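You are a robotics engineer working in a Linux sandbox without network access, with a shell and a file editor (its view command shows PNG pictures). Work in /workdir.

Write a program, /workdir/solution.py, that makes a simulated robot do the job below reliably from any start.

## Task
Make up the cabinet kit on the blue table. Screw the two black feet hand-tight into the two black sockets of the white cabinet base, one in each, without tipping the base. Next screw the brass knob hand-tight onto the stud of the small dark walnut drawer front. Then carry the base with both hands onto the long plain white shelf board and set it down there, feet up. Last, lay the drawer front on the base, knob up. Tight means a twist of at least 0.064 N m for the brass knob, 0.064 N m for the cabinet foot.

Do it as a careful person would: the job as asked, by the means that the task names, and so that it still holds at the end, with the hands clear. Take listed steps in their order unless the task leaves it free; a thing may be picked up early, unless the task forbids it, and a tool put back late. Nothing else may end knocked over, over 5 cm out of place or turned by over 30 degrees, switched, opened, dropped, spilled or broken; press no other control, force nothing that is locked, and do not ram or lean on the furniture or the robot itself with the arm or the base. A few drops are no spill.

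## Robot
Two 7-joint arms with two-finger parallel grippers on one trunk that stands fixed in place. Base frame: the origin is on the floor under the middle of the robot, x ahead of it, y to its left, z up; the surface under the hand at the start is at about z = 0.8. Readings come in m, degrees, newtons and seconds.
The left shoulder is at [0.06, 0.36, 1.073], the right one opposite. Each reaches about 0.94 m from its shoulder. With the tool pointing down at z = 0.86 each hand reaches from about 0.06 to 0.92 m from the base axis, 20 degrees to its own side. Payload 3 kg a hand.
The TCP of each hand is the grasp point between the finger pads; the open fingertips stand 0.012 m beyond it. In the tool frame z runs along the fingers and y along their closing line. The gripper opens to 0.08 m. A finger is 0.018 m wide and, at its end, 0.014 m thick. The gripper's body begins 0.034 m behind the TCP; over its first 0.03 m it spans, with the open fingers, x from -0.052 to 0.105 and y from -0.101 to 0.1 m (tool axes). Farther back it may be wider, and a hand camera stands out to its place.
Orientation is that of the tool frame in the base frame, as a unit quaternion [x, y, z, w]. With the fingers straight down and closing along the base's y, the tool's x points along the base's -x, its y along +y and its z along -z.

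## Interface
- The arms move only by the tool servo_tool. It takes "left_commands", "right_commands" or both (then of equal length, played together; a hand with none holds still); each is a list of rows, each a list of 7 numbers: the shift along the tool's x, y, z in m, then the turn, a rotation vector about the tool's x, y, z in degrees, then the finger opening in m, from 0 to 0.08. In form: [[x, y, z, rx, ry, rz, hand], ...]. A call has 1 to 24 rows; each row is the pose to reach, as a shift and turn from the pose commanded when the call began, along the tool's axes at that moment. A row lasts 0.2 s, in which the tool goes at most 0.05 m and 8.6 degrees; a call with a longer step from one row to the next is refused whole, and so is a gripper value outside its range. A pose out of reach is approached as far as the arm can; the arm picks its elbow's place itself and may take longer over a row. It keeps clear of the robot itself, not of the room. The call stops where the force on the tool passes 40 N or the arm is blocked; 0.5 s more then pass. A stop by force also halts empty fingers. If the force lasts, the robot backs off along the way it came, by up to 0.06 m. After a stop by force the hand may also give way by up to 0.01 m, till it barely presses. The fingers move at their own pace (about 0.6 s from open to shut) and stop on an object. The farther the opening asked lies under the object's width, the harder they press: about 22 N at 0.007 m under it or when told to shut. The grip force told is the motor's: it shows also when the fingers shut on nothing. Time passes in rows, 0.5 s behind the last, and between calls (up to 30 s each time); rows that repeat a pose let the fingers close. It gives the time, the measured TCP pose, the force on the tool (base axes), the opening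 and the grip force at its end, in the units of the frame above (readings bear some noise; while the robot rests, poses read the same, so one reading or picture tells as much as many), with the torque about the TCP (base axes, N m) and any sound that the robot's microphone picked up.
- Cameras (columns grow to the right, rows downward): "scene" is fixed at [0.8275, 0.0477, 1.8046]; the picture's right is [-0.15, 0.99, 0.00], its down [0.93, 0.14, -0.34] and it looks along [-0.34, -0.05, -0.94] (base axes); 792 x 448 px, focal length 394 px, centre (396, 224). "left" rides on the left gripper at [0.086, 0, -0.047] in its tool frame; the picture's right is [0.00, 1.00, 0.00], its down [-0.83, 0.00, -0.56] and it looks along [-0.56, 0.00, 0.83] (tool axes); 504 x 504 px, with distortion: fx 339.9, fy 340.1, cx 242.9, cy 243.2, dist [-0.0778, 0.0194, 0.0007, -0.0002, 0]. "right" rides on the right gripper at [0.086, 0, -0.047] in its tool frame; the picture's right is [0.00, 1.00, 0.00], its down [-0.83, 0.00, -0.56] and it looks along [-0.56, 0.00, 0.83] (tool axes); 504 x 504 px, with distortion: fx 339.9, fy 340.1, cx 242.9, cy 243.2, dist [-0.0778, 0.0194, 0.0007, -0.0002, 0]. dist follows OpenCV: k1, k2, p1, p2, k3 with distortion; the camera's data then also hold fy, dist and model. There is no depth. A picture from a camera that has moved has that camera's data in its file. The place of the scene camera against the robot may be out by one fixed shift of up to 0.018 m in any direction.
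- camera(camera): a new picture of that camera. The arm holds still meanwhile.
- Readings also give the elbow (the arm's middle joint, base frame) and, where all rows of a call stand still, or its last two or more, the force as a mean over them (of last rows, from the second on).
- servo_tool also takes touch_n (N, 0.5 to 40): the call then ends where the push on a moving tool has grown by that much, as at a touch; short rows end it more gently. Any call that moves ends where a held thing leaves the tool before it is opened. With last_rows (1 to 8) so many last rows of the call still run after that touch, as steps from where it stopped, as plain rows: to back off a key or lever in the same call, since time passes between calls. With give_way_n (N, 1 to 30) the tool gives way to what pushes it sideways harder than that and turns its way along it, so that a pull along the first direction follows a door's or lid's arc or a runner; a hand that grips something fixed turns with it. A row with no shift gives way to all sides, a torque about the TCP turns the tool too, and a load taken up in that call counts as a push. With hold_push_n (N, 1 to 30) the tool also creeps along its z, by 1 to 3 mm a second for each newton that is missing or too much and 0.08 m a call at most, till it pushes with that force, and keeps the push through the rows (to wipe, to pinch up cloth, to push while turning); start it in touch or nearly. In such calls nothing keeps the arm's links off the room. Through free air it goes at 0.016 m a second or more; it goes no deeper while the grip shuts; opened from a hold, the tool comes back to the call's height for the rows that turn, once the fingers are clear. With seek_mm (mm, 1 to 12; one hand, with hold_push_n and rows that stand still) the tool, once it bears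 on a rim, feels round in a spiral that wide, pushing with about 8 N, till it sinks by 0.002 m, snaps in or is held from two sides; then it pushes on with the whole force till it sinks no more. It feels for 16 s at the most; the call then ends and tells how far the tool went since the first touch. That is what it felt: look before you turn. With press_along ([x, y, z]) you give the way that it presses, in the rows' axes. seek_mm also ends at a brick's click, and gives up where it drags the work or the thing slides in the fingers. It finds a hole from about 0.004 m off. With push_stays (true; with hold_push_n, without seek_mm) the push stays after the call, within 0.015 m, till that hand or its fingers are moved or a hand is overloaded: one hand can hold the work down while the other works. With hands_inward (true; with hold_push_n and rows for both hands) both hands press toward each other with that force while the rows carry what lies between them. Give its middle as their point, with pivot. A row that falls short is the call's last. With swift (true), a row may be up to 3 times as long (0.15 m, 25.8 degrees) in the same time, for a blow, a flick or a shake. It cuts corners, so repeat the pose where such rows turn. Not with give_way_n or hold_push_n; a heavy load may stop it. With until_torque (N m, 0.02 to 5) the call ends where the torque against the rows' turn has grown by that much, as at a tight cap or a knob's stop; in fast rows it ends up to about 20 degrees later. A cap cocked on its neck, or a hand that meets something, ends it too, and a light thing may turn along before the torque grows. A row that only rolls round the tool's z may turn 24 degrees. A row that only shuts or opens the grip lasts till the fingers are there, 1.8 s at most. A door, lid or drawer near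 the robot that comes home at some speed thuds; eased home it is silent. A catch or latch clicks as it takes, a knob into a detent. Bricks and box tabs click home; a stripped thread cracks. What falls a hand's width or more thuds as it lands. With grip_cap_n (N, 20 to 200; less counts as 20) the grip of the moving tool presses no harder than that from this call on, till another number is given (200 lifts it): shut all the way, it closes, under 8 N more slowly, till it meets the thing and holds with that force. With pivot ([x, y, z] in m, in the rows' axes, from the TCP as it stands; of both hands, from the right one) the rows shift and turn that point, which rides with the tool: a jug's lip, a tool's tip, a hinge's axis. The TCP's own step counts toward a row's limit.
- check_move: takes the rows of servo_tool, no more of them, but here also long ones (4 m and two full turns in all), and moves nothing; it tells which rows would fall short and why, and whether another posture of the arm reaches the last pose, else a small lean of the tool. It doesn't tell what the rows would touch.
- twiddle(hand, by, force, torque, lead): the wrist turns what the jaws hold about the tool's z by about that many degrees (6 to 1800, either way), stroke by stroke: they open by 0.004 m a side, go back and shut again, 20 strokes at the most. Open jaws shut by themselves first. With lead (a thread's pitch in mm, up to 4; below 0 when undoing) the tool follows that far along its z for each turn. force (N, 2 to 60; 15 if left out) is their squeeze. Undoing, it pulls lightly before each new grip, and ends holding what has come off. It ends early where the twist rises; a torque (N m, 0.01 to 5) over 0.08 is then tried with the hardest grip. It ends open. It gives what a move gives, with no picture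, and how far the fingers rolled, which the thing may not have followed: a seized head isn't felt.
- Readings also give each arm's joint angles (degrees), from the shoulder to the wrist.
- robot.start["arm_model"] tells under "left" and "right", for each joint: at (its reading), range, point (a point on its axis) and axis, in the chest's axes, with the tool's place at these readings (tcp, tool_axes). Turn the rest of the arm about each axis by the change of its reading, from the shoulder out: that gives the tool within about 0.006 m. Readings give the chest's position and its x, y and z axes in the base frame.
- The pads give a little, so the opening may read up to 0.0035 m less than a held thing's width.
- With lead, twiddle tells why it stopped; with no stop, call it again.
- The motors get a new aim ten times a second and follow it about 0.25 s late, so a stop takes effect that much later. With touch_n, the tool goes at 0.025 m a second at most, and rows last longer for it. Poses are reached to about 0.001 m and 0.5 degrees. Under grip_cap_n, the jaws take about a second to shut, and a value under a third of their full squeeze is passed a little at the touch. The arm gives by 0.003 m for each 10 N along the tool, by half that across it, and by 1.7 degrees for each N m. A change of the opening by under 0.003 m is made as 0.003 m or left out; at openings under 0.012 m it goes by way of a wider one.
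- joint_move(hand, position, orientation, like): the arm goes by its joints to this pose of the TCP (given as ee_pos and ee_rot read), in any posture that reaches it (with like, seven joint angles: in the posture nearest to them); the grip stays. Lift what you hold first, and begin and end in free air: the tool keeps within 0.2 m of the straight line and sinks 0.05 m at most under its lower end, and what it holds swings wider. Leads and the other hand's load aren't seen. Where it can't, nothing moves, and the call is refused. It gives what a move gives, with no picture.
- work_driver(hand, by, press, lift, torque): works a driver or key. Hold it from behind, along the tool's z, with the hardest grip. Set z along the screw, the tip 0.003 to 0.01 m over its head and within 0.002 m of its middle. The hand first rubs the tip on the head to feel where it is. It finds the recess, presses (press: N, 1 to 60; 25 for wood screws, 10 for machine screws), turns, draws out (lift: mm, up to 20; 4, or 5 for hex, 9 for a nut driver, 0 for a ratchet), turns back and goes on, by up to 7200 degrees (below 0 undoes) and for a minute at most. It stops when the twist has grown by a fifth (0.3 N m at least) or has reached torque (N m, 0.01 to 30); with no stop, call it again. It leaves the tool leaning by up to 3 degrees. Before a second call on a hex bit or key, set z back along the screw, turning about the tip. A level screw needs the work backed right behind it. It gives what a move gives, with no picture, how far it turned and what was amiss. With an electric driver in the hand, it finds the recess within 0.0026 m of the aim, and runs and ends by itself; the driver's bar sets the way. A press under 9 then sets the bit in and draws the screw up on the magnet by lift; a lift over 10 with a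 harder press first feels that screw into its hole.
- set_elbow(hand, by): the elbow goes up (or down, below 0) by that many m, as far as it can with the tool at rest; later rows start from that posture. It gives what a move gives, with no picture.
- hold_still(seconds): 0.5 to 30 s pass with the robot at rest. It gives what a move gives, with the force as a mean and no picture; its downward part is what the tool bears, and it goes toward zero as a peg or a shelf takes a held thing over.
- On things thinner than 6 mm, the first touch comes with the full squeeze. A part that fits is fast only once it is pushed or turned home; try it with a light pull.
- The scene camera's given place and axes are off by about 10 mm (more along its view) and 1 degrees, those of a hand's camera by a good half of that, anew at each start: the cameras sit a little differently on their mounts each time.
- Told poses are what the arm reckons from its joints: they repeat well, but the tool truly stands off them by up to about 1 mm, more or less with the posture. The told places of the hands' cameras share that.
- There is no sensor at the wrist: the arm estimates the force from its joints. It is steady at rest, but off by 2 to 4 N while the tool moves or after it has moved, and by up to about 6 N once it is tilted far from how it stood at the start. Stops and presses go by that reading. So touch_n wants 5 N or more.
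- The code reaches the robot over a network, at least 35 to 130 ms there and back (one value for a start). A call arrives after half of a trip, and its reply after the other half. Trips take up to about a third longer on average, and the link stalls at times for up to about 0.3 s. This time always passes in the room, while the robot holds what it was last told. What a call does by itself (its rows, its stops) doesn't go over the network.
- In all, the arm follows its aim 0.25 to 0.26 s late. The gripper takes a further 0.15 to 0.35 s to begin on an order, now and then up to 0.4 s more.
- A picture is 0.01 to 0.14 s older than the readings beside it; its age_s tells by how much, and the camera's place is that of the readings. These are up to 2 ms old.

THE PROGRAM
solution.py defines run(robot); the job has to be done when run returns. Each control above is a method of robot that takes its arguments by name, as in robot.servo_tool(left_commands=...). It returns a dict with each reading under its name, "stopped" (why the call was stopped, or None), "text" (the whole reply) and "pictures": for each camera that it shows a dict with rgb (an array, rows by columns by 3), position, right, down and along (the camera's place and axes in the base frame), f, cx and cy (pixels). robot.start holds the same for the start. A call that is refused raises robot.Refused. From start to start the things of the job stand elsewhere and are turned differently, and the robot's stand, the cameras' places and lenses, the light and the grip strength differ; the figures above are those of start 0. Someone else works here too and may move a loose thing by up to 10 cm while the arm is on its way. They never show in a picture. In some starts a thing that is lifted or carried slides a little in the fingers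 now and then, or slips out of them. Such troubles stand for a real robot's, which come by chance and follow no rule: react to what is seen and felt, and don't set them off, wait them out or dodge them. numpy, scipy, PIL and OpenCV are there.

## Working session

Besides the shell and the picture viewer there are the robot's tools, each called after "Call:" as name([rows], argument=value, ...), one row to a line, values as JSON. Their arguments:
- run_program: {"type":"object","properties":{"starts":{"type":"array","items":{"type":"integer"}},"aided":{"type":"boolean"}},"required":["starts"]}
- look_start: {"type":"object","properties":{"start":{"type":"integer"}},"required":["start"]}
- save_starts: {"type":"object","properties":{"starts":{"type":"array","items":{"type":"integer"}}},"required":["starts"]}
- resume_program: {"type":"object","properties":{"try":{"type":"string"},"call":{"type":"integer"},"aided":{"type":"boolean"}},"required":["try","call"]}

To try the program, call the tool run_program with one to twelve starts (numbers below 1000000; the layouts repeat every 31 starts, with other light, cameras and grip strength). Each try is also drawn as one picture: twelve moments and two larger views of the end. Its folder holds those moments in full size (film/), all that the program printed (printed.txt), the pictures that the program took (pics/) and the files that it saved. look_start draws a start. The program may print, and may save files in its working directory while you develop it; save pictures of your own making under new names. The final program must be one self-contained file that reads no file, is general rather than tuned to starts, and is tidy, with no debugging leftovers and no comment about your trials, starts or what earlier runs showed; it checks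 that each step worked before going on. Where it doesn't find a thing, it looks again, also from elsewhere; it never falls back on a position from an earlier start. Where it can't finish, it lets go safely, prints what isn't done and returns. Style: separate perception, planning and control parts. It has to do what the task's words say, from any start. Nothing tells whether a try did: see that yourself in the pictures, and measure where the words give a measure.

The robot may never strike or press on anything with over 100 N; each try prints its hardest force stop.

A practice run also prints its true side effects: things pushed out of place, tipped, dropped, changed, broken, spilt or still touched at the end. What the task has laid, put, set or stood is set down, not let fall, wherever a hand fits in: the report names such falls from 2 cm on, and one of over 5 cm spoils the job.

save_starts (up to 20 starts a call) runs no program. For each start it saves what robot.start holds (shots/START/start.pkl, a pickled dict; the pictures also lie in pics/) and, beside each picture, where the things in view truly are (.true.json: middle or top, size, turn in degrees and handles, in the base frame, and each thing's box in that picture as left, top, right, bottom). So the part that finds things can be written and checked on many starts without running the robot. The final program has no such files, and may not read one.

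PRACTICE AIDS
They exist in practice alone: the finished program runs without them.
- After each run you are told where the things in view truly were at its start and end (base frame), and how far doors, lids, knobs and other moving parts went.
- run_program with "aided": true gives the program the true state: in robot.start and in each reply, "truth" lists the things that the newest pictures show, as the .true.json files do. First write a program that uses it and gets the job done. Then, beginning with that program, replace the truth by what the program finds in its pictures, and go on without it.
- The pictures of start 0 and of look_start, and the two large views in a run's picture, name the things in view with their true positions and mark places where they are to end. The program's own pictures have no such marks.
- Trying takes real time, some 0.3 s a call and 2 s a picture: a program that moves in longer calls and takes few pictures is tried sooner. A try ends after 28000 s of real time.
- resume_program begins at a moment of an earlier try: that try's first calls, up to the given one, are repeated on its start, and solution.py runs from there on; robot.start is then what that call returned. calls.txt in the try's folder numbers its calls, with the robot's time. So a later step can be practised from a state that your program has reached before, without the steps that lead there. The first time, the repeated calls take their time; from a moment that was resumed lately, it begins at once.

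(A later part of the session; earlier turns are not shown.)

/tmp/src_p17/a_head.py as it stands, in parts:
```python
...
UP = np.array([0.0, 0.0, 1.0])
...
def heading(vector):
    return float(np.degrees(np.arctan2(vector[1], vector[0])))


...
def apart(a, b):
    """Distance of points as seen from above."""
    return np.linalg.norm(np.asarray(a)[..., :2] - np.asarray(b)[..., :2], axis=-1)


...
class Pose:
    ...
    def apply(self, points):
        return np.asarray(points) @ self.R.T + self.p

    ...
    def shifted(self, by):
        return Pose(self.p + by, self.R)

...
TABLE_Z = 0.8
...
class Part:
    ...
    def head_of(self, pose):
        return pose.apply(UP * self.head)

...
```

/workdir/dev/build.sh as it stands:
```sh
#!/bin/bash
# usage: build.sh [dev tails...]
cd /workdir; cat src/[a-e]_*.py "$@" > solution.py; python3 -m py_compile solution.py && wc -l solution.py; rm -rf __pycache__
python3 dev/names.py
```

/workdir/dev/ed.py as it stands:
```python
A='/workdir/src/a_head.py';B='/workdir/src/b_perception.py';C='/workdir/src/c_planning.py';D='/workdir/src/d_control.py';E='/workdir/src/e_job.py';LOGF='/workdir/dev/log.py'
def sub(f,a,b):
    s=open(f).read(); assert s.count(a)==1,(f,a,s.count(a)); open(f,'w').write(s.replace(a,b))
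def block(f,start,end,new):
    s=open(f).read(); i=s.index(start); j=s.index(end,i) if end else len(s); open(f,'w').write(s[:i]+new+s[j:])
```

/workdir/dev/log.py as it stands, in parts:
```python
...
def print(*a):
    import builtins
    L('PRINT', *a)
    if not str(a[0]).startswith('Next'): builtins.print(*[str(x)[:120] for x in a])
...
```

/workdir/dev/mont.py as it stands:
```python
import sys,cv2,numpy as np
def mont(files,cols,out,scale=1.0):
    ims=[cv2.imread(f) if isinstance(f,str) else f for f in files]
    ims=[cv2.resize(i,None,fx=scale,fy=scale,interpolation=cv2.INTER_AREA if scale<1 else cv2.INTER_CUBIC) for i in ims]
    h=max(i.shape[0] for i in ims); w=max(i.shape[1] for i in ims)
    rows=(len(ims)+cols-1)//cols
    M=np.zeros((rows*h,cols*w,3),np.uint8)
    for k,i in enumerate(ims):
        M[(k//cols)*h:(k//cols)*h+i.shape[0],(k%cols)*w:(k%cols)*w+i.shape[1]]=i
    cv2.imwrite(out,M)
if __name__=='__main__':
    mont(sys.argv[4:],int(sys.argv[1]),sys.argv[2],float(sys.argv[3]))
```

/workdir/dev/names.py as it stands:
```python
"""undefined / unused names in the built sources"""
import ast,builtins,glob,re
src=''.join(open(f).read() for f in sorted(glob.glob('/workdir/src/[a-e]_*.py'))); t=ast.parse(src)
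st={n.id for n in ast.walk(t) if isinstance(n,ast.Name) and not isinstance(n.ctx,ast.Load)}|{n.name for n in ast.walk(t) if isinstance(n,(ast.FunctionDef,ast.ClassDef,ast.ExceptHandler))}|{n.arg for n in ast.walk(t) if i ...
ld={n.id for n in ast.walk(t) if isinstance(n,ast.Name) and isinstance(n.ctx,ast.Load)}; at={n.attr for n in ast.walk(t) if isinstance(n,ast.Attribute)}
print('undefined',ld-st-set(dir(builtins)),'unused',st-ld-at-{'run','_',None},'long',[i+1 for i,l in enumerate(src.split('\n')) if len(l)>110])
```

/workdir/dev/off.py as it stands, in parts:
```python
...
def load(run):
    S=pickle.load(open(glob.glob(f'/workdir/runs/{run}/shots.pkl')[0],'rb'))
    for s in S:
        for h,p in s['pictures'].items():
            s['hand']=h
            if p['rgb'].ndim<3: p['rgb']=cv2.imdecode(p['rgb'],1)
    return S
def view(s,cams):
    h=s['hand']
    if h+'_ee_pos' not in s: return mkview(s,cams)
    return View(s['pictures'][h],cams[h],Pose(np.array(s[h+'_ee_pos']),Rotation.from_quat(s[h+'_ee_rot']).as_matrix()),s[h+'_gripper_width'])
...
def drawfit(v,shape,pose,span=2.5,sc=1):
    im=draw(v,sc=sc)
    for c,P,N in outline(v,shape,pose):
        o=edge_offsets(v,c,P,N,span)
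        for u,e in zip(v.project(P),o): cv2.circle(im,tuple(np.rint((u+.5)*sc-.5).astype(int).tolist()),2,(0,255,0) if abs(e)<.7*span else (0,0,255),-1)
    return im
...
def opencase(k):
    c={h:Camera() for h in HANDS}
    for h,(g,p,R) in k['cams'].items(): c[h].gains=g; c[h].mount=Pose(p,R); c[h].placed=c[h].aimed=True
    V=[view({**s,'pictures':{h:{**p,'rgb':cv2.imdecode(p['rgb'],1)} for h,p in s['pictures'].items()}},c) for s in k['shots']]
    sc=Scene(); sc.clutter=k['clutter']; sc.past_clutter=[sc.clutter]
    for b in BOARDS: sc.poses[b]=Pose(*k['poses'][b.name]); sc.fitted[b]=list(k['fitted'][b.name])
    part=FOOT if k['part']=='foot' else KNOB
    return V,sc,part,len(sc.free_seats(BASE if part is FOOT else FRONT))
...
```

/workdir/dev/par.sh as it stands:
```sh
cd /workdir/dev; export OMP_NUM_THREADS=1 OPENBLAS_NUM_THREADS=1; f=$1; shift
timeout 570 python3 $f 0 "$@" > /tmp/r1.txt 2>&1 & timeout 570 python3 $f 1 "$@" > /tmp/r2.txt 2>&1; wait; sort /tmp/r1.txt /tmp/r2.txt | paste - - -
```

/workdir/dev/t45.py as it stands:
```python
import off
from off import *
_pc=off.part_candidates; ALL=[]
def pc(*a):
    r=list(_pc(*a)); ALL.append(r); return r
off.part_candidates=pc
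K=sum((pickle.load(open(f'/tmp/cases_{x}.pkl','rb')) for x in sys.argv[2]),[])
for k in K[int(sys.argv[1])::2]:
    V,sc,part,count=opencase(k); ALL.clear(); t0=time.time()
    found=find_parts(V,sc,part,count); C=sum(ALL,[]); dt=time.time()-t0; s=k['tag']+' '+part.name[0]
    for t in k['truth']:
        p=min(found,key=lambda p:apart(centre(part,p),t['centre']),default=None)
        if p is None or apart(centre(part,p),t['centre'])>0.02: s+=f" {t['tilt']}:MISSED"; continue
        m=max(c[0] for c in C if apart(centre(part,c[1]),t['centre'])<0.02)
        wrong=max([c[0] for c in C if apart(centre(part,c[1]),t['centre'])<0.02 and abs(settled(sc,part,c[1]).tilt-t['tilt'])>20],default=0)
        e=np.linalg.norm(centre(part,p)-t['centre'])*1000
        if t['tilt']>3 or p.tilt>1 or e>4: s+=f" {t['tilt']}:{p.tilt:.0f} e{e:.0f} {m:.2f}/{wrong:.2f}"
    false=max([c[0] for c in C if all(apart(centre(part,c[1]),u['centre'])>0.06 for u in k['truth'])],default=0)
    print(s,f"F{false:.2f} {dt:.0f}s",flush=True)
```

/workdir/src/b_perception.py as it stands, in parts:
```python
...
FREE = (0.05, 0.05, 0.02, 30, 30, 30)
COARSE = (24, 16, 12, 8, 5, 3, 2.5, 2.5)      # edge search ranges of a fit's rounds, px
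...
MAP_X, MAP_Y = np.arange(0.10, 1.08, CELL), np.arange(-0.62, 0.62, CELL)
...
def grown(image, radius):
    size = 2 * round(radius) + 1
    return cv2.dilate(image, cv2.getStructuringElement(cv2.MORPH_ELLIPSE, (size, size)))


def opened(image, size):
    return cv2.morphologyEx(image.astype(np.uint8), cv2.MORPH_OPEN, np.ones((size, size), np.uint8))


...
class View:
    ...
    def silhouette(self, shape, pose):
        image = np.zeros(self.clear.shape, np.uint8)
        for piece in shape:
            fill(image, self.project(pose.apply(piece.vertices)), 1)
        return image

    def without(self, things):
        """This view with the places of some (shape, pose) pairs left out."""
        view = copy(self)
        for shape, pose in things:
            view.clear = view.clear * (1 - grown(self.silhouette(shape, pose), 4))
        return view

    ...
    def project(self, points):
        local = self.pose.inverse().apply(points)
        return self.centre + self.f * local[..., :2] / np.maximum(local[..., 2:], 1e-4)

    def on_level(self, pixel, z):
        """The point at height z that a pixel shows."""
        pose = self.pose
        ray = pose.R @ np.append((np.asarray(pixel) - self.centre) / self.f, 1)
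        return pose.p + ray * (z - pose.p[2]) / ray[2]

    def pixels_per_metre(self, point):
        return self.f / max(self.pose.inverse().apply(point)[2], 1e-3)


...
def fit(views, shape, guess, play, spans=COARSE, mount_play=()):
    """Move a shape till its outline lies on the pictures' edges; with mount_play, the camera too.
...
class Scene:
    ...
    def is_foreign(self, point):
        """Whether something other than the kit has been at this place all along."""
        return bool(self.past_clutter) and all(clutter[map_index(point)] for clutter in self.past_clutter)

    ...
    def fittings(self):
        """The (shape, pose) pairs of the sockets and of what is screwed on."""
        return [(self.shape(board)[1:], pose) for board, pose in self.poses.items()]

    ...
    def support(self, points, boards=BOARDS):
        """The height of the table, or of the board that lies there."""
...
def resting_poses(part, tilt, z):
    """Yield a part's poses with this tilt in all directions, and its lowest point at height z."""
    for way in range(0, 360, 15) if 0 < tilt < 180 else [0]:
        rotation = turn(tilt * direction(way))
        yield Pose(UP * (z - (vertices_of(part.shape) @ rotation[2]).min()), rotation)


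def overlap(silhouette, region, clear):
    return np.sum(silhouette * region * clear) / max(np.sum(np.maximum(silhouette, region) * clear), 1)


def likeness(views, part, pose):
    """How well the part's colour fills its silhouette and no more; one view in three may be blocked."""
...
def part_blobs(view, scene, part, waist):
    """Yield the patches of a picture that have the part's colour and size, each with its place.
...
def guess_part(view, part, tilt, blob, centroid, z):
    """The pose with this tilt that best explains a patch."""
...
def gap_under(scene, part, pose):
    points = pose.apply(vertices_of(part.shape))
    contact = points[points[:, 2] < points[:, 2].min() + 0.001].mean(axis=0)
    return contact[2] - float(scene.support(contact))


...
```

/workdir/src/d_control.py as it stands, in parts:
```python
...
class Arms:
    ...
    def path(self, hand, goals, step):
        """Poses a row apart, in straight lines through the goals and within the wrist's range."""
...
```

```bash
cd /workdir/dev && cat > t51.py <<'E'
from off import *
K=pickle.load(open('/tmp/cases_c.pkl','rb')); ims=[]
for k in K:
    if k['tag'] not in ('057_3s76+6','057_8s102+6'): continue
    V,sc,part,count=opencase(k); t=k['truth'][0]; print(k['tag'],t['centre'],t['yaw'])
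    V=[v.without(sc.fittings()) for v in V]; best=(0,None)
    for i,v in enumerate(V):
      for waist in (0,0.7):
        for blob in part_blobs(v,sc,part,waist*part.width):
            if apart(v.on_level(blob[1],0.84),t['centre'])>0.06: continue
            s=f' view {i} w{waist} size {np.sqrt(blob[0].sum())/v.pixels_per_metre(t["centre"])/part.width:.2f}'
            for tilt in (79,45,110):
                g=guess_part(v,part,tilt,*blob); p,score=fit(V,part.shape,g,FREE,COARSE[1:]); l=likeness(V,part,p)
                s+=f' | {heading(g.axis):.0f}->{heading(p.axis):.0f} t{p.tilt:.0f} sc {score:.2f} lk {l:.2f} gap {gap_under(sc,part,p)*1000:.0f} f{int(sc.is_foreign(part.head_of(p)))}'
                if l+score>best[0]: best=(l+score,p)
            print(s)
    for v in V[1::2]:
        u=v.project(np.array(t['centre'])); r=int(0.07*v.pixels_per_metre(t['centre']))
        ims.append(cv2.resize(cv2.getRectSubPix(drawfit(v,part.shape,best[1],sc=3),(6*r,6*r),tuple(map(float,u*3))),(330,330)))
mont(ims,3,'/tmp/a.png')
E
python3 t51.py
```

```text
057_3s76+6 [0.689, -0.199, 0.846] 96.0
 view 1 w0 size 0.68 | 180->169 t70 sc 0.27 lk 0.55 gap 7 f0 | 180->-178 t28 sc 0.29 lk 0.55 gap -67 f0 | 180->-175 t109 sc 0.30 lk 0.47 gap -16 f0
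 view 3 w0 size 0.72 | 180->164 t89 sc 0.31 lk 0.53 gap 1 f0 | -0->-23 t59 sc 0.00 lk 0.19 gap -36 f0 | 180->-175 t110 sc 0.31 lk 0.47 gap -16 f0
 view 5 w0 size 0.68 | 180->-175 t106 sc 0.28 lk 0.45 gap -16 f0 | -30->-1 t41 sc 0.54 lk 0.70 gap -6 f0 | 165->160 t117 sc 0.36 lk 0.52 gap -18 f0
057_8s102+6 [0.64, -0.208, 0.846] 87.0
 view 1 w0 size 0.74 | 180->165 t80 sc 0.30 lk 0.60 gap 3 f0 | 180->166 t59 sc 0.32 lk 0.60 gap -11 f0 | 180->170 t94 sc 0.28 lk 0.63 gap -10 f0
 view 3 w0 size 0.76 | 180->165 t80 sc 0.30 lk 0.61 gap 3 f0 | -0->2 t23 sc 0.47 lk 0.56 gap 4 f0 | 180->-174 t105 sc 0.36 lk 0.46 gap -17 f0
 view 3 w0.7 size 0.56 | -165->-137 t82 sc 0.30 lk 0.51 gap -8 f0 | -0->31 t43 sc 0.12 lk 0.48 gap -36 f0 | -165->164 t95 sc 0.34 lk 0.58 gap -10 f0
 view 5 w0 size 0.71 | 180->165 t81 sc 0.31 lk 0.61 gap 3 f0 | -15->3 t33 sc 0.52 lk 0.56 gap 2 f0 | 165->162 t111 sc 0.37 lk 0.58 gap -17 f0
```

View /tmp/a.png

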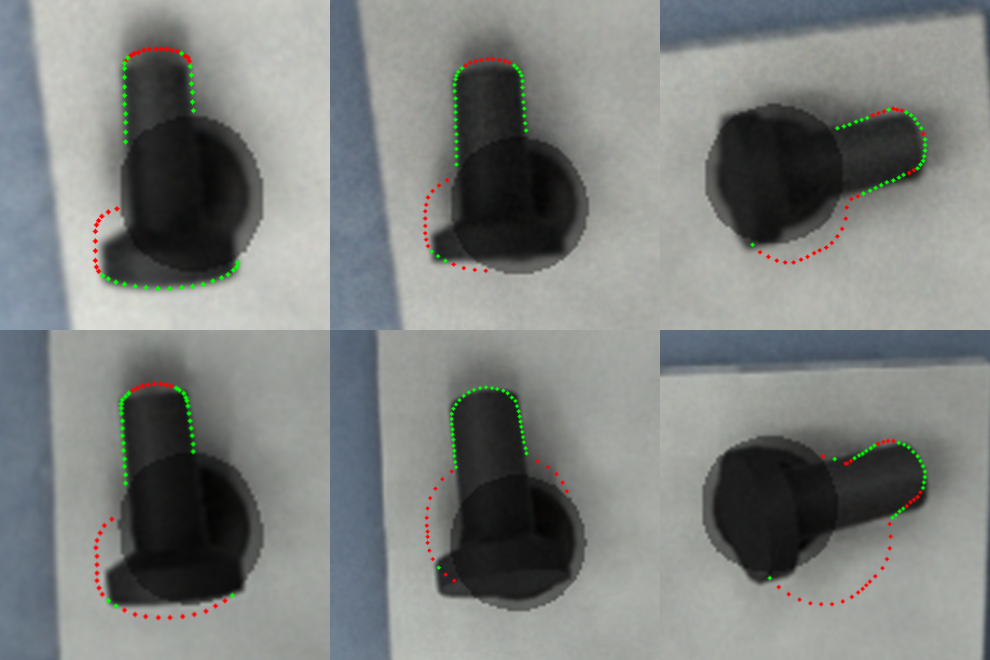

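```bash
cd /workdir && cat > /tmp/e.py <<'E'
import sys; sys.path.insert(0,'/workdir/dev')
from ed import *
block(B,'def part_blobs(','def gap_under(','''def part_blobs(view, scene, part, waist):
    """Yield the patches of a picture that have the part's colour and size, with their centres and height.

    With a waist, patches are cut apart where they are narrower. Without, they even join up across
    the places that are left out of the view, and have one centre with these and one without.
    """
    scale = view.pixels_per_metre(view.on_level(view.centre, TABLE_Z + part.width / 2))
    shown = opened(view.masks[part.colour] * view.clear, 5)
    mask = shown if waist else opened(view.masks[part.colour] * view.frame, 5)
    _, labels = cv2.connectedComponents(1 - grown(1 - mask, scale * waist / 2))
    for label in np.unique(labels * shown)[1:]:
        whole = grown(np.uint8(labels == label), scale * waist / 2)
        blob = whole * shown
        centres = [ndimage.center_of_mass(patch)[::-1] for patch in (blob, whole)]
        point = view.on_level(centres[0], TABLE_Z + part.width / 2)
        size = np.sqrt(blob.sum()) / view.pixels_per_metre(point)
        on_map = MAP_X[0] < point[0] < MAP_X[-1] and MAP_Y[0] < point[1] < MAP_Y[-1]
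        if on_map and not scene.is_foreign(point) and 0.55 < size / part.width < 2.0:
            yield blob, set(centres), float(scene.support(point))


def guess_part(view, part, tilt, blob, centres, z):
    """The pose with this tilt that best explains a patch."""
    poses = []
    for pose, centre in product(resting_poses(part, tilt, z), centres):
        middle = pose.apply(UP * 0.75 * part.head)
        poses.append(pose.shifted(view.on_level(centre, middle[2]) - middle))
    return max(poses, key=lambda pose: overlap(view.silhouette(part.shape, pose), blob, view.clear))


''')
E
python3 /tmp/e.py; dev/build.sh; cp /tmp/r1.txt /tmp/o1.txt; cp /tmp/r2.txt /tmp/o2.txt; bash dev/par.sh t45.py c
```

```text
1998 solution.py
undefined set() unused {'__post_init__', '__init__', '__matmul__'} long []
057_17s101+6 f 89:85 e2 0.81/0.61 F0.42 5s	057_17s108+6 f 79:77 e1 0.85/0.71 F0.49 4s	057_17s123+6 f 79:78 e1 0.81/0.39 F0.47 3s
057_17s138+6 f 79:77 e1 0.85/0.51 F0.49 6s	057_17s16+12 f 65:67 e1 0.83/0.52 79:79 e1 0.80/0.57 F0.43 45s	057_17s44+6 f 79:79 e1 0.81/0.44 F0.48 5s
057_17s8+6 f 79:79 e1 0.81/0.39 F0.49 5s	057_17s86+6 f 79:79 e1 0.84/0.34 F0.43 3s	057_25s100+6 f 95:94 e2 0.82/0.45 F0.56 5s
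057_25s107+6 f 79:79 e1 0.81/0.55 F0.49 3s	057_25s114+6 f 79:79 e2 0.89/0.00 F0.48 4s	057_25s121+6 f 79:79 e2 0.89/0.28 F0.55 4s
057_25s136+6 f 79:78 e2 0.77/0.54 F0.55 6s	057_25s151+6 f 97:95 e2 0.79/0.68 F0.56 4s	057_25s158+6 f 79:79 e2 0.87/0.69 F0.40 3s
057_25s23+6 f 63:64 e1 0.81/0.46 F0.56 9s	057_25s38+6 f 69:69 e1 0.77/0.50 F0.50 6s	057_25s78+6 f 79:77 e2 0.74/0.56 F0.56 4s
057_25s8+6 f 79:79 e2 0.80/0.57 F0.56 11s	057_25s85+6 f 79:79 e2 0.78/0.61 F0.56 4s	057_3s76+12 f 69:68 e1 0.71/0.54 F0.41 15s
057_3s76+6 f 69:67 e1 0.71/0.43 F0.44 4s	057_3s8+6 f 94:92 e3 0.72/0.59 F0.44 12s	057_8s102+12 f 69:68 e1 0.75/0.48 F0.38 17s
057_8s102+6 f 69:69 e1 0.73/0.49 F0.31 3s	057_8s123+6 f 69:69 e1 0.78/0.70 F0.46 5s	057_8s138+6 f 79:76 e1 0.84/0.44 F0.49 3s
057_8s145+6 f 79:74 e2 0.85/0.45 F0.39 3s	057_8s23+6 f 69:69 e1 0.70/0.59 F0.43 8s	057_8s38+6 f 180:180 e0 0.91/0.69 F0.44 6s
057_8s45+6 f 79:79 e1 0.87/0.45 F0.28 4s	057_8s8+6 f 79:79 e1 0.68/0.49 F0.09 5s	057_8s87+6 f 79:78 e1 0.82/0.66 F0.42 4s
```

```bash
cd /workdir && bash dev/par.sh t45.py ab >/dev/null; diff <(sort /tmp/o[12].txt | sed 's/ [0-9]*s$//') <(sort /tmp/r[12].txt | sed 's/ [0-9]*s$//') | grep '^[<>]' | sort -k2,2 -s | paste - -; cat /tmp/r[12].txt | wc -l
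```

```text
< 028_52s28+6 f 79:78 e1 0.87/0.49 F0.50	> 028_52s28+6 f 79:78 e1 0.87/0.49 F0.56
< 028_52s8+6 f 63:64 e2 0.84/0.51 F0.50	> 028_52s8+6 f 63:64 e2 0.84/0.51 F0.49
< 053_201s30+6 f 79:79 e2 0.80/0.56 F0.47	> 053_201s30+6 f 79:79 e2 0.80/0.56 F0.34
< 053_201s37+12 f 79:79 e2 0.80/0.52 F0.41	> 053_201s37+12 f 79:79 e2 0.80/0.52 F0.42
< 053_201s9+6 f 79:79 e1 0.89/0.31 F0.49	> 053_201s9+6 f 79:79 e1 0.89/0.31 F0.43
< 055_14s281+6 f 90:90 e1 0.75/0.46 F0.51	> 055_14s281+6 f 90:90 e1 0.75/0.46 F0.53
< 055_14s350+6 f 79:79 e1 0.74/0.58 F0.46	> 055_14s350+6 f 79:79 e1 0.74/0.58 F0.53
< 055_14s365+6 f 79:79 e1 0.68/0.54 F0.22	> 055_14s365+6 f 79:79 e1 0.68/0.54 F0.49
< 055_14s8+12 f 69:69 e1 0.90/0.54 F0.40	> 055_14s8+12 f 69:69 e1 0.90/0.53 F0.45
< 055_14s8+6 f 69:68 e1 0.89/0.56 F0.42	> 055_14s8+6 f 69:68 e1 0.89/0.56 F0.47
< 055_19s8+6 f 79:79 e1 0.77/0.59 F0.42	> 055_19s8+6 f 79:78 e1 0.77/0.59 F0.42
< 055_2s120+6 f 79:79 e1 0.77/0.60 F0.43	> 055_2s120+6 f 79:79 e1 0.77/0.60 F0.35
< 055_30s58+6 f 79:77 e2 0.76/0.57 F0.39	> 055_30s58+6 f 79:77 e2 0.76/0.57 F0.45
< 055_8s8+6 f 69:69 e1 0.78/0.49 F0.42	> 055_8s8+6 f 69:69 e1 0.78/0.56 F0.42
73
```

```bash
cd /workdir && dev/build.sh && rm -rf /tmp/src_p18 && cp -r src /tmp/src_p18 && cp solution.py /tmp/final_c.py
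```

```text
1998 solution.py
undefined set() unused {'__post_init__', '__matmul__', '__init__'} long []
```

Call:
run_program(starts=[62001,62034,62067,62100,62133,62166,62199,62232,62266,62300,62334,62369])

```text
start 62001: the program ran to its end; ended at 433 s after 246 calls; force stops 0; side effects: none; picture: runs/058_start62001/film.png
truly, at the start (base frame, m): upturned cabinet base middle [0.75, 0.0, 0.815], turned -180.0 degrees; walnut drawer front middle [0.794, 0.313, 0.809], turned -164.0 degrees; white cabinet shelf middle [0.389, -0.003, 0.808], turned 83.0 degrees; cabinet foot middle [0.68, -0.2, 0.839], turned 90.0 degrees; meter power button middle [0.67, 0.415, 0.836], slid to -0.0 (shut 0.0, open 0.003); moisture meter middle [0.641, 0.415, 0.814], turned 90.0 degrees; brass knob middle [0.7, 0.2, 0.814], turned 90.0 degrees; nail batten middle [0.39, 0.42, 0.819], turned 92.0 degrees; cabinet foot middle [0.83, -0.2, 0.839], turned 90.0 degrees; cordless driver middle [0.58, 0.587, 0.83], turned 90.0 degrees; cordless driver battery middle [0.688, 0.57, 0.83], turned 90.0 degrees; driver trigger middle [0.57, 0.605, 0.83], slid to -0.0 (shut 0.0, open 0.008); rubber mallet middle [0.305, 0.61, 0.829], turned -90.0 degrees; driver chuck middle [0.525, 0.678, 0.83], turned to -0.0 degrees (shut 0.0, open 360.0)
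truly, at the end (base frame, m): upturned cabinet base middle [0.386, -0.032, 0.831], turned 84.0 degrees; walnut drawer front middle [0.388, -0.032, 0.843], turned 174.0 degrees; white cabinet shelf middle [0.389, -0.003, 0.808], turned 83.0 degrees; first nail middle [0.392, 0.36, 0.854], slid to 0.0 (shut 0.0, open 0.02); nail batten middle [0.39, 0.42, 0.819], turned 92.0 degrees; meter power button middle [0.67, 0.415, 0.836], slid to -0.0 (shut 0.0, open 0.003); moisture meter middle [0.641, 0.415, 0.814], turned 90.0 degrees; cordless driver middle [0.58, 0.587, 0.83], turned 90.0 degrees; driver trigger middle [0.57, 0.605, 0.83], slid to -0.0 (shut 0.0, open 0.008); rubber mallet middle [0.305, 0.61, 0.829], turned -90.0 degrees; cordless driver battery middle [0.688, 0.57, 0.83], turned 90.0 degrees; fence lock lever middle [0.563, -0.715, 0.852], turned to -0.0 degrees (shut 0.0, open 70.0); driver chuck middle [0.525, 0.678, 0.83], turned to -0.0 degrees (shut 0.0, open 360.0); table fence middle [0.585, -0.711, 0.82], slid to 0.0 (shut 0.0, open 0.42); cabinet foot middle [0.376, -0.121, 0.885], turned -92.0 degrees; cabinet foot middle [0.396, 0.058, 0.885], turned -169.0 degrees
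truly, parts that move: meter power button slides from 0 (shut) to 3 (open) mm: -0 at the start, -0 to -0 on the way, -0 at the end; driver trigger slides from 0 (shut) to 8 (open) mm: -0 at the start, -0 to -0 on the way, -0 at the end; driver chuck turns from 0 (shut) to 360 (open) degrees: -0 at the start, -0 to -0 on the way, -0 at the end; first nail slides from 0 (shut) to 20 (open) mm: 0 at the start, 0 to 0 on the way, 0 at the end; third castor fork turns from 0 (shut) to 360 (open) degrees: 0 at the start, 0 to 0 on the way, 0 at the end; third castor wheel turns from 0 (shut) to 360 (open) degrees: -0 at the start, -0 to -0 on the way, -0 at the end; table fence slides from 0 (shut) to 420 (open) mm: 0 at the start, 0 to 0 on the way, 0 at the end; second castor fork turns from 0 (shut) to 360 (open) degrees: 0 at the start, 0 to 0 on the way, 0 at the end
Next: screw in a foot of the base.
The foot is tight: the arm feels 0.6 N m.
Next: screw in a foot of the base.
The foot is tight: the base turns along.
Next: screw in a foot of the base.
The foot is tight: the base turns along.
Next: screw in a knob of the drawer front.
The knob is tight: the drawer front turns along.
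Next: carry the base onto the shelf.
Next: lay the drawer front on the base.
The job is done.

start 62034: the program ran to its end; ended at 444 s after 240 calls; force stops 0; side effects: none; picture: runs/058_start62034/film.png
truly, at the start (base frame, m): upturned cabinet base middle [0.687, -0.13, 0.815], turned -177.0 degrees; walnut drawer front middle [0.791, 0.175, 0.809], turned 32.0 degrees; white cabinet shelf middle [0.35, -0.1, 0.808], turned 90.0 degrees; cabinet foot middle [0.63, -0.3, 0.839], turned 90.0 degrees; brass knob middle [0.65, 0.1, 0.814], turned 90.0 degrees; meter power button middle [0.62, 0.315, 0.836], slid to -0.0 (shut 0.0, open 0.003); moisture meter middle [0.591, 0.315, 0.814], turned 90.0 degrees; cabinet foot middle [0.78, -0.3, 0.839], turned 90.0 degrees; nail batten middle [0.34, 0.32, 0.819], turned 92.0 degrees; cordless driver battery middle [0.638, 0.47, 0.83], turned 90.0 degrees; rubber mallet middle [0.255, 0.51, 0.829], turned -90.0 degrees
truly, at the end (base frame, m): upturned cabinet base middle [0.35, -0.1, 0.831], turned 91.0 degrees; walnut drawer front middle [0.351, -0.098, 0.843], turned 1.0 degrees; white cabinet shelf middle [0.35, -0.1, 0.808], turned 90.0 degrees; driver direction slider middle [0.511, 0.466, 0.853], slid to 0.01 (shut 0.0, open 0.02); cordless driver middle [0.53, 0.487, 0.83], turned 90.0 degrees; meter power button middle [0.62, 0.315, 0.836], slid to -0.0 (shut 0.0, open 0.003); cordless driver battery middle [0.638, 0.47, 0.83], turned 90.0 degrees; moisture meter middle [0.591, 0.315, 0.814], turned 90.0 degrees; nail batten middle [0.34, 0.32, 0.819], turned 92.0 degrees; cabinet foot middle [0.351, -0.19, 0.885], turned -84.0 degrees; rubber mallet middle [0.255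, 0.51, 0.829], turned -90.0 degrees; brass knob middle [0.351, -0.098, 0.866], turned -113.0 degrees; hammer middle [0.38, 0.62, 0.816], turned 90.0 degrees
truly, parts that move: meter power button slides from 0 (shut) to 3 (open) mm: -0 at the start, -0 to -0 on the way, -0 at the end; first nail slides from 0 (shut) to 20 (open) mm: 0 at the start, 0 to 0 on the way, 0 at the end; second nail slides from 0 (shut) to 20 (open) mm: 0 at the start, 0 to 0 on the way, 0 at the end; driver direction slider slides from 0 (shut) to 20 (open) mm: 10 at the start, 10 to 10 on the way, 10 at the end; third castor fork turns from 0 (shut) to 360 (open) degrees: 0 at the start, 0 to 0 on the way, 0 at the end; third castor wheel turns from 0 (shut) to 360 (open) degrees: -0 at the start, -0 to -0 on the way, -0 at the end; second castor fork turns from 0 (shut) to 360 (open) degrees: 0 at the start, 0 to 0 on the way, 0 at the end; second castor wheel turns from 0 (shut) to 360 (open) degrees: -0 at the start, -0 to -0 on the way, -0 at the end
Next: screw in a foot of the base.
The foot is tight: the base turns along.
Next: screw in a foot of the base.
The foot is tight: the base turns along.
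Next: screw in a foot of the base.
The foot is tight: the base turns along.
Next: screw in a knob of the drawer front.
The knob is tight: the drawer front turns along.
Next: carry the base onto the shelf.
Next: lay the drawer front on the base.
The job is done.

start 62067: the program ran to its end; ended at 484 s after 261 calls; force stops 0; side effects: none; picture: runs/058_start62067/film.png
truly, at the start (base frame, m): upturned cabinet base middle [0.75, -0.05, 0.815], turned 180.0 degrees; walnut drawer front middle [0.867, 0.232, 0.809], turned 177.0 degrees; white cabinet shelf middle [0.394, -0.112, 0.808], turned 83.0 degrees; cabinet foot middle [0.68, -0.25, 0.839], turned 90.0 degrees; brass knob middle [0.7, 0.15, 0.814], turned 90.0 degrees; meter power button middle [0.67, 0.365, 0.836], slid to -0.0 (shut 0.0, open 0.003); moisture meter middle [0.641, 0.365, 0.814], turned 90.0 degrees; nail batten middle [0.39, 0.37, 0.819], turned 92.0 degrees; cabinet foot middle [0.83, -0.25, 0.839], turned 90.0 degrees; cordless driver middle [0.58, 0.537, 0.83], turned 90.0 degrees
truly, at the end (base frame, m): upturned cabinet base middle [0.394, -0.112, 0.831], turned 83.0 degrees; walnut drawer front middle [0.394, -0.113, 0.843], turned 173.0 degrees; white cabinet shelf middle [0.394, -0.112, 0.808], turned 83.0 degrees; first nail middle [0.392, 0.31, 0.854], slid to 0.0 (shut 0.0, open 0.02); nail batten middle [0.39, 0.37, 0.819], turned 92.0 degrees; cordless driver middle [0.58, 0.537, 0.83], turned 90.0 degrees; meter power button middle [0.67, 0.365, 0.836], slid to -0.0 (shut 0.0, open 0.003); moisture meter middle [0.641, 0.365, 0.814], turned 90.0 degrees; cabinet foot middle [0.383, -0.202, 0.885], turned -94.0 degrees; cordless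 driver battery middle [0.688, 0.52, 0.83], turned 90.0 degrees; fence lock lever middle [0.562, -0.765, 0.852], turned to -0.0 degrees (shut 0.0, open 70.0); brass knob middle [0.394, -0.113, 0.866], turned -64.0 degrees; table fence middle [0.585, -0.761, 0.82], slid to 0.0 (shut 0.0, open 0.42)
truly, parts that move: meter power button slides from 0 (shut) to 3 (open) mm: -0 at the start, -0 to -0 on the way, -0 at the end; first nail slides from 0 (shut) to 20 (open) mm: 0 at the start, 0 to 0 on the way, 0 at the end; second nail slides from 0 (shut) to 20 (open) mm: 0 at the start, 0 to 0 on the way, 0 at the end; third castor fork turns from 0 (shut) to 360 (open) degrees: 0 at the start, 0 to 0 on the way, 0 at the end; third castor wheel turns from 0 (shut) to 360 (open) degrees: -0 at the start, -0 to -0 on the way, -0 at the end; second castor fork turns from 0 (shut) to 360 (open) degrees: 0 at the start, 0 to 0 on the way, 0 at the end; second castor wheel turns from 0 (shut) to 360 (open) degrees: -0 at the start, -0 to -0 on the way, -0 at the end; table fence slides from 0 (shut) to 420 (open) mm: 0 at the start, 0 to 0 on the way, 0 at the end
Next: screw in a foot of the base.
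The foot is tight: the base turns along.
Next: screw in a foot of the base.
The foot is tight: the base turns along.
Next: screw in a foot of the base.
The foot is tight: the arm feels 0.6 N m.
Next: screw in a knob of the drawer front.
Next: screw in a knob of the drawer front.
The knob is tight: the drawer front turns along.
Next: carry the base onto the shelf.
Next: lay the drawer front on the base.
The job is done.

start 62100: the program ran to its end; ended at 438 s after 243 calls; force stops 0; side effects: none; picture: runs/058_start62100/film.png
truly, at the start (base frame, m): upturned cabinet base middle [0.7, -0.05, 0.815], turned -180.0 degrees; walnut drawer front middle [0.769, 0.258, 0.809], turned -173.0 degrees; white cabinet shelf middle [0.35, -0.05, 0.808], turned 90.0 degrees; brass knob middle [0.65, 0.15, 0.814], turned 90.0 degrees; meter power button middle [0.62, 0.365, 0.836], slid to -0.0 (shut 0.0, open 0.003); cabinet foot middle [0.63, -0.25, 0.839], turned 90.0 degrees; moisture meter middle [0.591, 0.365, 0.814], turned 90.0 degrees; cabinet foot middle [0.78, -0.25, 0.839], turned 90.0 degrees; cordless driver battery middle [0.638, 0.52, 0.83], turned 90.0 degrees; driver direction slider middle [0.511, 0.516, 0.853], slid to 0.01 (shut 0.0, open 0.02); nail batten middle [0.34, 0.37, 0.819], turned 92.0 degrees; cordless driver middle [0.53, 0.537, 0.83], turned 90.0 degrees; driver trigger middle [0.52, 0.555, 0.83], slid to -0.0 (shut 0.0, open 0.008)
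truly, at the end (base frame, m): upturned cabinet base middle [0.352, -0.06, 0.831], turned 90.0 degrees; walnut drawer front middle [0.353, -0.06, 0.843], turned -179.0 degrees; white cabinet shelf middle [0.35, -0.05, 0.808], turned 90.0 degrees; driver direction slider middle [0.511, 0.516, 0.853], slid to 0.01 (shut 0.0, open 0.02); meter power button middle [0.62, 0.365, 0.836], slid to -0.0 (shut 0.0, open 0.003); cordless driver middle [0.53, 0.537, 0.83], turned 90.0 degrees; moisture meter middle [0.591, 0.365, 0.814], turned 90.0 degrees; driver trigger middle [0.52, 0.555, 0.83], slid to -0.0 (shut 0.0, open 0.008); nail batten middle [0.34, 0.37, 0.819], turned 92.0 degrees; cordless driver battery middle [0.638, 0.52, 0.83], turned 90.0 degrees; driver chuck middle [0.475, 0.628, 0.83], turned to -0.0 degrees (shut 0.0, open 360.0); rubber mallet middle [0.255, 0.56, 0.829], turned -90.0 degrees; cabinet foot middle [0.353, -0.15, 0.885], turned -79.0 degrees; fence lock lever middle [0.513, -0.765, 0.852], turned to -0.0 degrees (shut 0.0, open 70.0); table fence middle [0.535, -0.761, 0.82], slid to 0.0 (shut 0.0, open 0.42); cabinet foot middle [0.351, 0.03, 0.885], turned -160.0 degrees
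truly, parts that move: meter power button slides from 0 (shut) to 3 (open) mm: -0 at the start, -0 to -0 on the way, -0 at the end; driver direction slider slides from 0 (shut) to 20 (open) mm: 10 at the start, 10 to 10 on the way, 10 at the end; driver trigger slides from 0 (shut) to 8 (open) mm: -0 at the start, -0 to -0 on the way, -0 at the end; first nail slides from 0 (shut) to 20 (open) mm: 0 at the start, 0 to 0 on the way, 0 at the end; driver chuck turns from 0 (shut) to 360 (open) degrees: -0 at the start, -0 to -0 on the way, -0 at the end; third castor fork turns from 0 (shut) to 360 (open) degrees: 0 at the start, 0 to 0 on the way, 0 at the end; third castor wheel turns from 0 (shut) to 360 (open) degrees: -0 at the start, -0 to -0 on the way, -0 at the end; fence lock lever turns from 0 (shut) to 70 (open) degrees: -0 at the start, -0 to -0 on the way, -0 at the end
Next: screw in a foot of the base.
The foot is tight: the base turns along.
Next: screw in a foot of the base.
The foot is tight: the base turns along.
Next: screw in a foot of the base.
The foot is tight: the base turns along.
Next: screw in a knob of the drawer front.
The knob is tight: the drawer front turns along.
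Next: carry the base onto the shelf.
Next: lay the drawer front on the base.
The job is done.

start 62133: the program ran to its end; ended at 450 s after 249 calls; force stops 0; side effects: none; picture: runs/058_start62133/film.png
truly, at the start (base frame, m): upturned cabinet base middle [0.7, 0.0, 0.815], turned 180.0 degrees; walnut drawer front middle [0.79, 0.268, 0.809], turned -65.0 degrees; white cabinet shelf middle [0.309, -0.002, 0.808], turned 89.0 degrees; brass knob middle [0.65, 0.2, 0.814], turned 90.0 degrees; meter power button middle [0.62, 0.415, 0.836], slid to -0.0 (shut 0.0, open 0.003); moisture meter middle [0.591, 0.415, 0.814], turned 90.0 degrees; cabinet foot middle [0.63, -0.2, 0.839], turned 90.0 degrees; cordless driver battery middle [0.638, 0.57, 0.83], turned 90.0 degrees; driver direction slider middle [0.511, 0.566, 0.853], slid to 0.01 (shut 0.0, open 0.02); cabinet foot middle [0.78, -0.2, 0.839], turned 90.0 degrees; cordless driver middle [0.53, 0.587, 0.83], turned 90.0 degrees; nail batten middle [0.34, 0.42, 0.819], turned 92.0 degrees; driver trigger middle [0.52, 0.605, 0.83], slid to -0.0 (shut 0.0, open 0.008)
truly, at the end (base frame, m): upturned cabinet base middle [0.308, -0.093, 0.831], turned 89.0 degrees; walnut drawer front middle [0.309, -0.092, 0.843], turned 179.0 degrees; white cabinet shelf middle [0.309, -0.002, 0.808], turned 89.0 degrees; meter power button middle [0.62, 0.415, 0.836], slid to -0.0 (shut 0.0, open 0.003); driver direction slider middle [0.511, 0.566, 0.853], slid to 0.01 (shut 0.0, open 0.02); moisture meter middle [0.591, 0.415, 0.814], turned 90.0 degrees; cordless driver middle [0.53, 0.587, 0.83], turned 90.0 degrees; nail batten middle [0.34, 0.42, 0.819], turned 92.0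 degrees; driver trigger middle [0.52, 0.605, 0.83], slid to -0.0 (shut 0.0, open 0.008); cordless driver battery middle [0.638, 0.57, 0.83], turned 90.0 degrees; fence lock lever middle [0.512, -0.715, 0.852], turned to -0.0 degrees (shut 0.0, open 70.0); cabinet foot middle [0.307, -0.183, 0.885], turned -88.0 degrees; driver chuck middle [0.475, 0.678, 0.83], turned to -0.0 degrees (shut 0.0, open 360.0); table fence middle [0.535, -0.711, 0.82], slid to 0.0 (shut 0.0, open 0.42); brass knob middle [0.309, -0.092, 0.866], turned 171.0 degrees
truly, parts that move: meter power button slides from 0 (shut) to 3 (open) mm: -0 at the start, -0 to -0 on the way, -0 at the end; driver direction slider slides from 0 (shut) to 20 (open) mm: 10 at the start, 10 to 10 on the way, 10 at the end; driver trigger slides from 0 (shut) to 8 (open) mm: -0 at the start, -0 to -0 on the way, -0 at the end; first nail slides from 0 (shut) to 20 (open) mm: 0 at the start, 0 to 0 on the way, 0 at the end; driver chuck turns from 0 (shut) to 360 (open) degrees: -0 at the start, -0 to -0 on the way, -0 at the end; third castor fork turns from 0 (shut) to 360 (open) degrees: 0 at the start, 0 to 0 on the way, 0 at the end; third castor wheel turns from 0 (shut) to 360 (open) degrees: -0 at the start, -0 to -0 on the way, -0 at the end; fence lock lever turns from 0 (shut) to 70 (open) degrees: -0 at the start, -0 to -0 on the way, -0 at the end
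Next: screw in a foot of the base.
The foot is tight: the base turns along.
Next: screw in a foot of the base.
The foot is tight: the base turns along.
Next: screw in a foot of the base.
The foot is tight: the base turns along.
Next: screw in a knob of the drawer front.
The knob is tight: the drawer front turns along.
Next: carry the base onto the shelf.
Next: lay the drawer front on the base.
The job is done.

start 62166: the program ran to its end; ended at 461 s after 259 calls; force stops 0; side effects: none; picture: runs/058_start62166/film.png
truly, at the start (base frame, m): upturned cabinet base middle [0.75, -0.05, 0.815], turned -180.0 degrees; walnut drawer front middle [0.836, 0.238, 0.809], turned -136.0 degrees; white cabinet shelf middle [0.384, -0.156, 0.808], turned 87.0 degrees; cabinet foot middle [0.68, -0.25, 0.839], turned 90.0 degrees; brass knob middle [0.7, 0.15, 0.814], turned 90.0 degrees; meter power button middle [0.67, 0.365, 0.836], slid to -0.0 (shut 0.0, open 0.003); moisture meter middle [0.641, 0.365, 0.814], turned 90.0 degrees; cabinet foot middle [0.83, -0.25, 0.839], turned 90.0 degrees; nail batten middle [0.39, 0.37, 0.819], turned 92.0 degrees; cordless driver battery middle [0.688, 0.52, 0.83], turned 90.0 degrees
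truly, at the end (base frame, m): upturned cabinet base middle [0.386, -0.156, 0.831], turned 87.0 degrees; walnut drawer front middle [0.387, -0.156, 0.843], turned 177.0 degrees; white cabinet shelf middle [0.384, -0.156, 0.808], turned 87.0 degrees; driver direction slider middle [0.561, 0.516, 0.853], slid to 0.01 (shut 0.0, open 0.02); first nail middle [0.392, 0.31, 0.854], slid to 0.0 (shut 0.0, open 0.02); nail batten middle [0.39, 0.37, 0.819], turned 92.0 degrees; cordless driver middle [0.58, 0.537, 0.83], turned 90.0 degrees; cabinet foot middle [0.381, -0.246, 0.885], turned -93.0 degrees; meter power button middle [0.67, 0.365, 0.836], slid to -0.0 (shut 0.0, open 0.003); driver trigger middle [0.57, 0.555, 0.83], slid to -0.0 (shut 0.0, open 0.008); moisture meter middle [0.641, 0.365, 0.814], turned 90.0 degrees; rubber mallet middle [0.305, 0.56, 0.829], turned -90.0 degrees; cordless driver battery middle [0.688, 0.52, 0.83], turned 90.0 degrees; brass knob middle [0.387, -0.156, 0.866], turned -108.0 degrees; table fence middle [0.585, -0.761, 0.82], slid to 0.0 (shut 0.0, open 0.42); cabinet foot middle [0.39, -0.066, 0.885], turned -165.0 degrees
truly, parts that move: meter power button slides from 0 (shut) to 3 (open) mm: -0 at the start, -0 to -0 on the way, -0 at the end; first nail slides from 0 (shut) to 20 (open) mm: 0 at the start, 0 to 0 on the way, 0 at the end; second nail slides from 0 (shut) to 20 (open) mm: 0 at the start, 0 to 0 on the way, 0 at the end; driver trigger slides from 0 (shut) to 8 (open) mm: -0 at the start, -0 to -0 on the way, -0 at the end; third castor fork turns from 0 (shut) to 360 (open) degrees: 0 at the start, 0 to 0 on the way, 0 at the end; third castor wheel turns from 0 (shut) to 360 (open) degrees: -0 at the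 start, -0 to -0 on the way, -0 at the end; table fence slides from 0 (shut) to 420 (open) mm: 0 at the start, 0 to 0 on the way, 0 at the end; driver direction slider slides from 0 (shut) to 20 (open) mm: 10 at the start, 10 to 10 on the way, 10 at the end
Next: screw in a foot of the base.
The foot is tight: the base turns along.
Next: screw in a foot of the base.
The foot is tight: the base turns along.
Next: screw in a foot of the base.
The foot is tight: the base turns along.
Next: screw in a knob of the drawer front.
Next: screw in a knob of the drawer front.
The knob is tight: the drawer front turns along.
Next: carry the base onto the shelf.
Next: lay the drawer front on the base.
The job is done.

start 62199: the program ran to its end; ended at 481 s after 260 calls; force stops 0; side effects: none; picture: runs/058_start62199/film.png
truly, at the start (base frame, m): upturned cabinet base middle [0.7, -0.05, 0.815], turned -180.0 degrees; walnut drawer front middle [0.789, 0.193, 0.809], turned 138.0 degrees; white cabinet shelf middle [0.337, -0.045, 0.808], turned 85.0 degrees; cabinet foot middle [0.63, -0.25, 0.839], turned 90.0 degrees; brass knob middle [0.65, 0.15, 0.814], turned 90.0 degrees; meter power button middle [0.62, 0.365, 0.836], slid to -0.0 (shut 0.0, open 0.003); moisture meter middle [0.591, 0.365, 0.814], turned 90.0 degrees; cabinet foot middle [0.78, -0.25, 0.839], turned 90.0 degrees; driver direction slider middle [0.511, 0.516, 0.853], slid to 0.01 (shut 0.0, open 0.02); cordless driver battery middle [0.638, 0.52, 0.83], turned 90.0 degrees; cordless driver middle [0.53, 0.537, 0.83], turned 90.0 degrees; driver trigger middle [0.52, 0.555, 0.83], slid to -0.0 (shut 0.0, open 0.008)
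truly, at the end (base frame, m): upturned cabinet base middle [0.335, -0.075, 0.831], turned 85.0 degrees; walnut drawer front middle [0.339, -0.073, 0.843], turned 175.0 degrees; white cabinet shelf middle [0.337, -0.045, 0.808], turned 85.0 degrees; driver direction slider middle [0.511, 0.516, 0.853], slid to 0.01 (shut 0.0, open 0.02); meter power button middle [0.62, 0.365, 0.836], slid to -0.0 (shut 0.0, open 0.003); cordless driver middle [0.53, 0.537, 0.83], turned 90.0 degrees; moisture meter middle [0.591, 0.365, 0.814], turned 90.0 degrees; driver trigger middle [0.52, 0.555, 0.83], slid to -0.0 (shut 0.0, open 0.008); nail batten middle [0.34, 0.37, 0.819], turned 92.0 degrees; cordless driver battery middle [0.638, 0.52, 0.83], turned 90.0 degrees; driver chuck middle [0.475, 0.628, 0.83], turned to -0.0 degrees (shut 0.0, open 360.0); rubber mallet middle [0.255, 0.56, 0.829], turned -90.0 degrees; cabinet foot middle [0.328, -0.165, 0.885], turned -76.0 degrees; table fence middle [0.535, -0.761, 0.82], slid to 0.0 (shut 0.0, open 0.42); printer power button middle [0.62, 0.762, 0.848], slid to -0.0 (shut 0.0, open 0.003)
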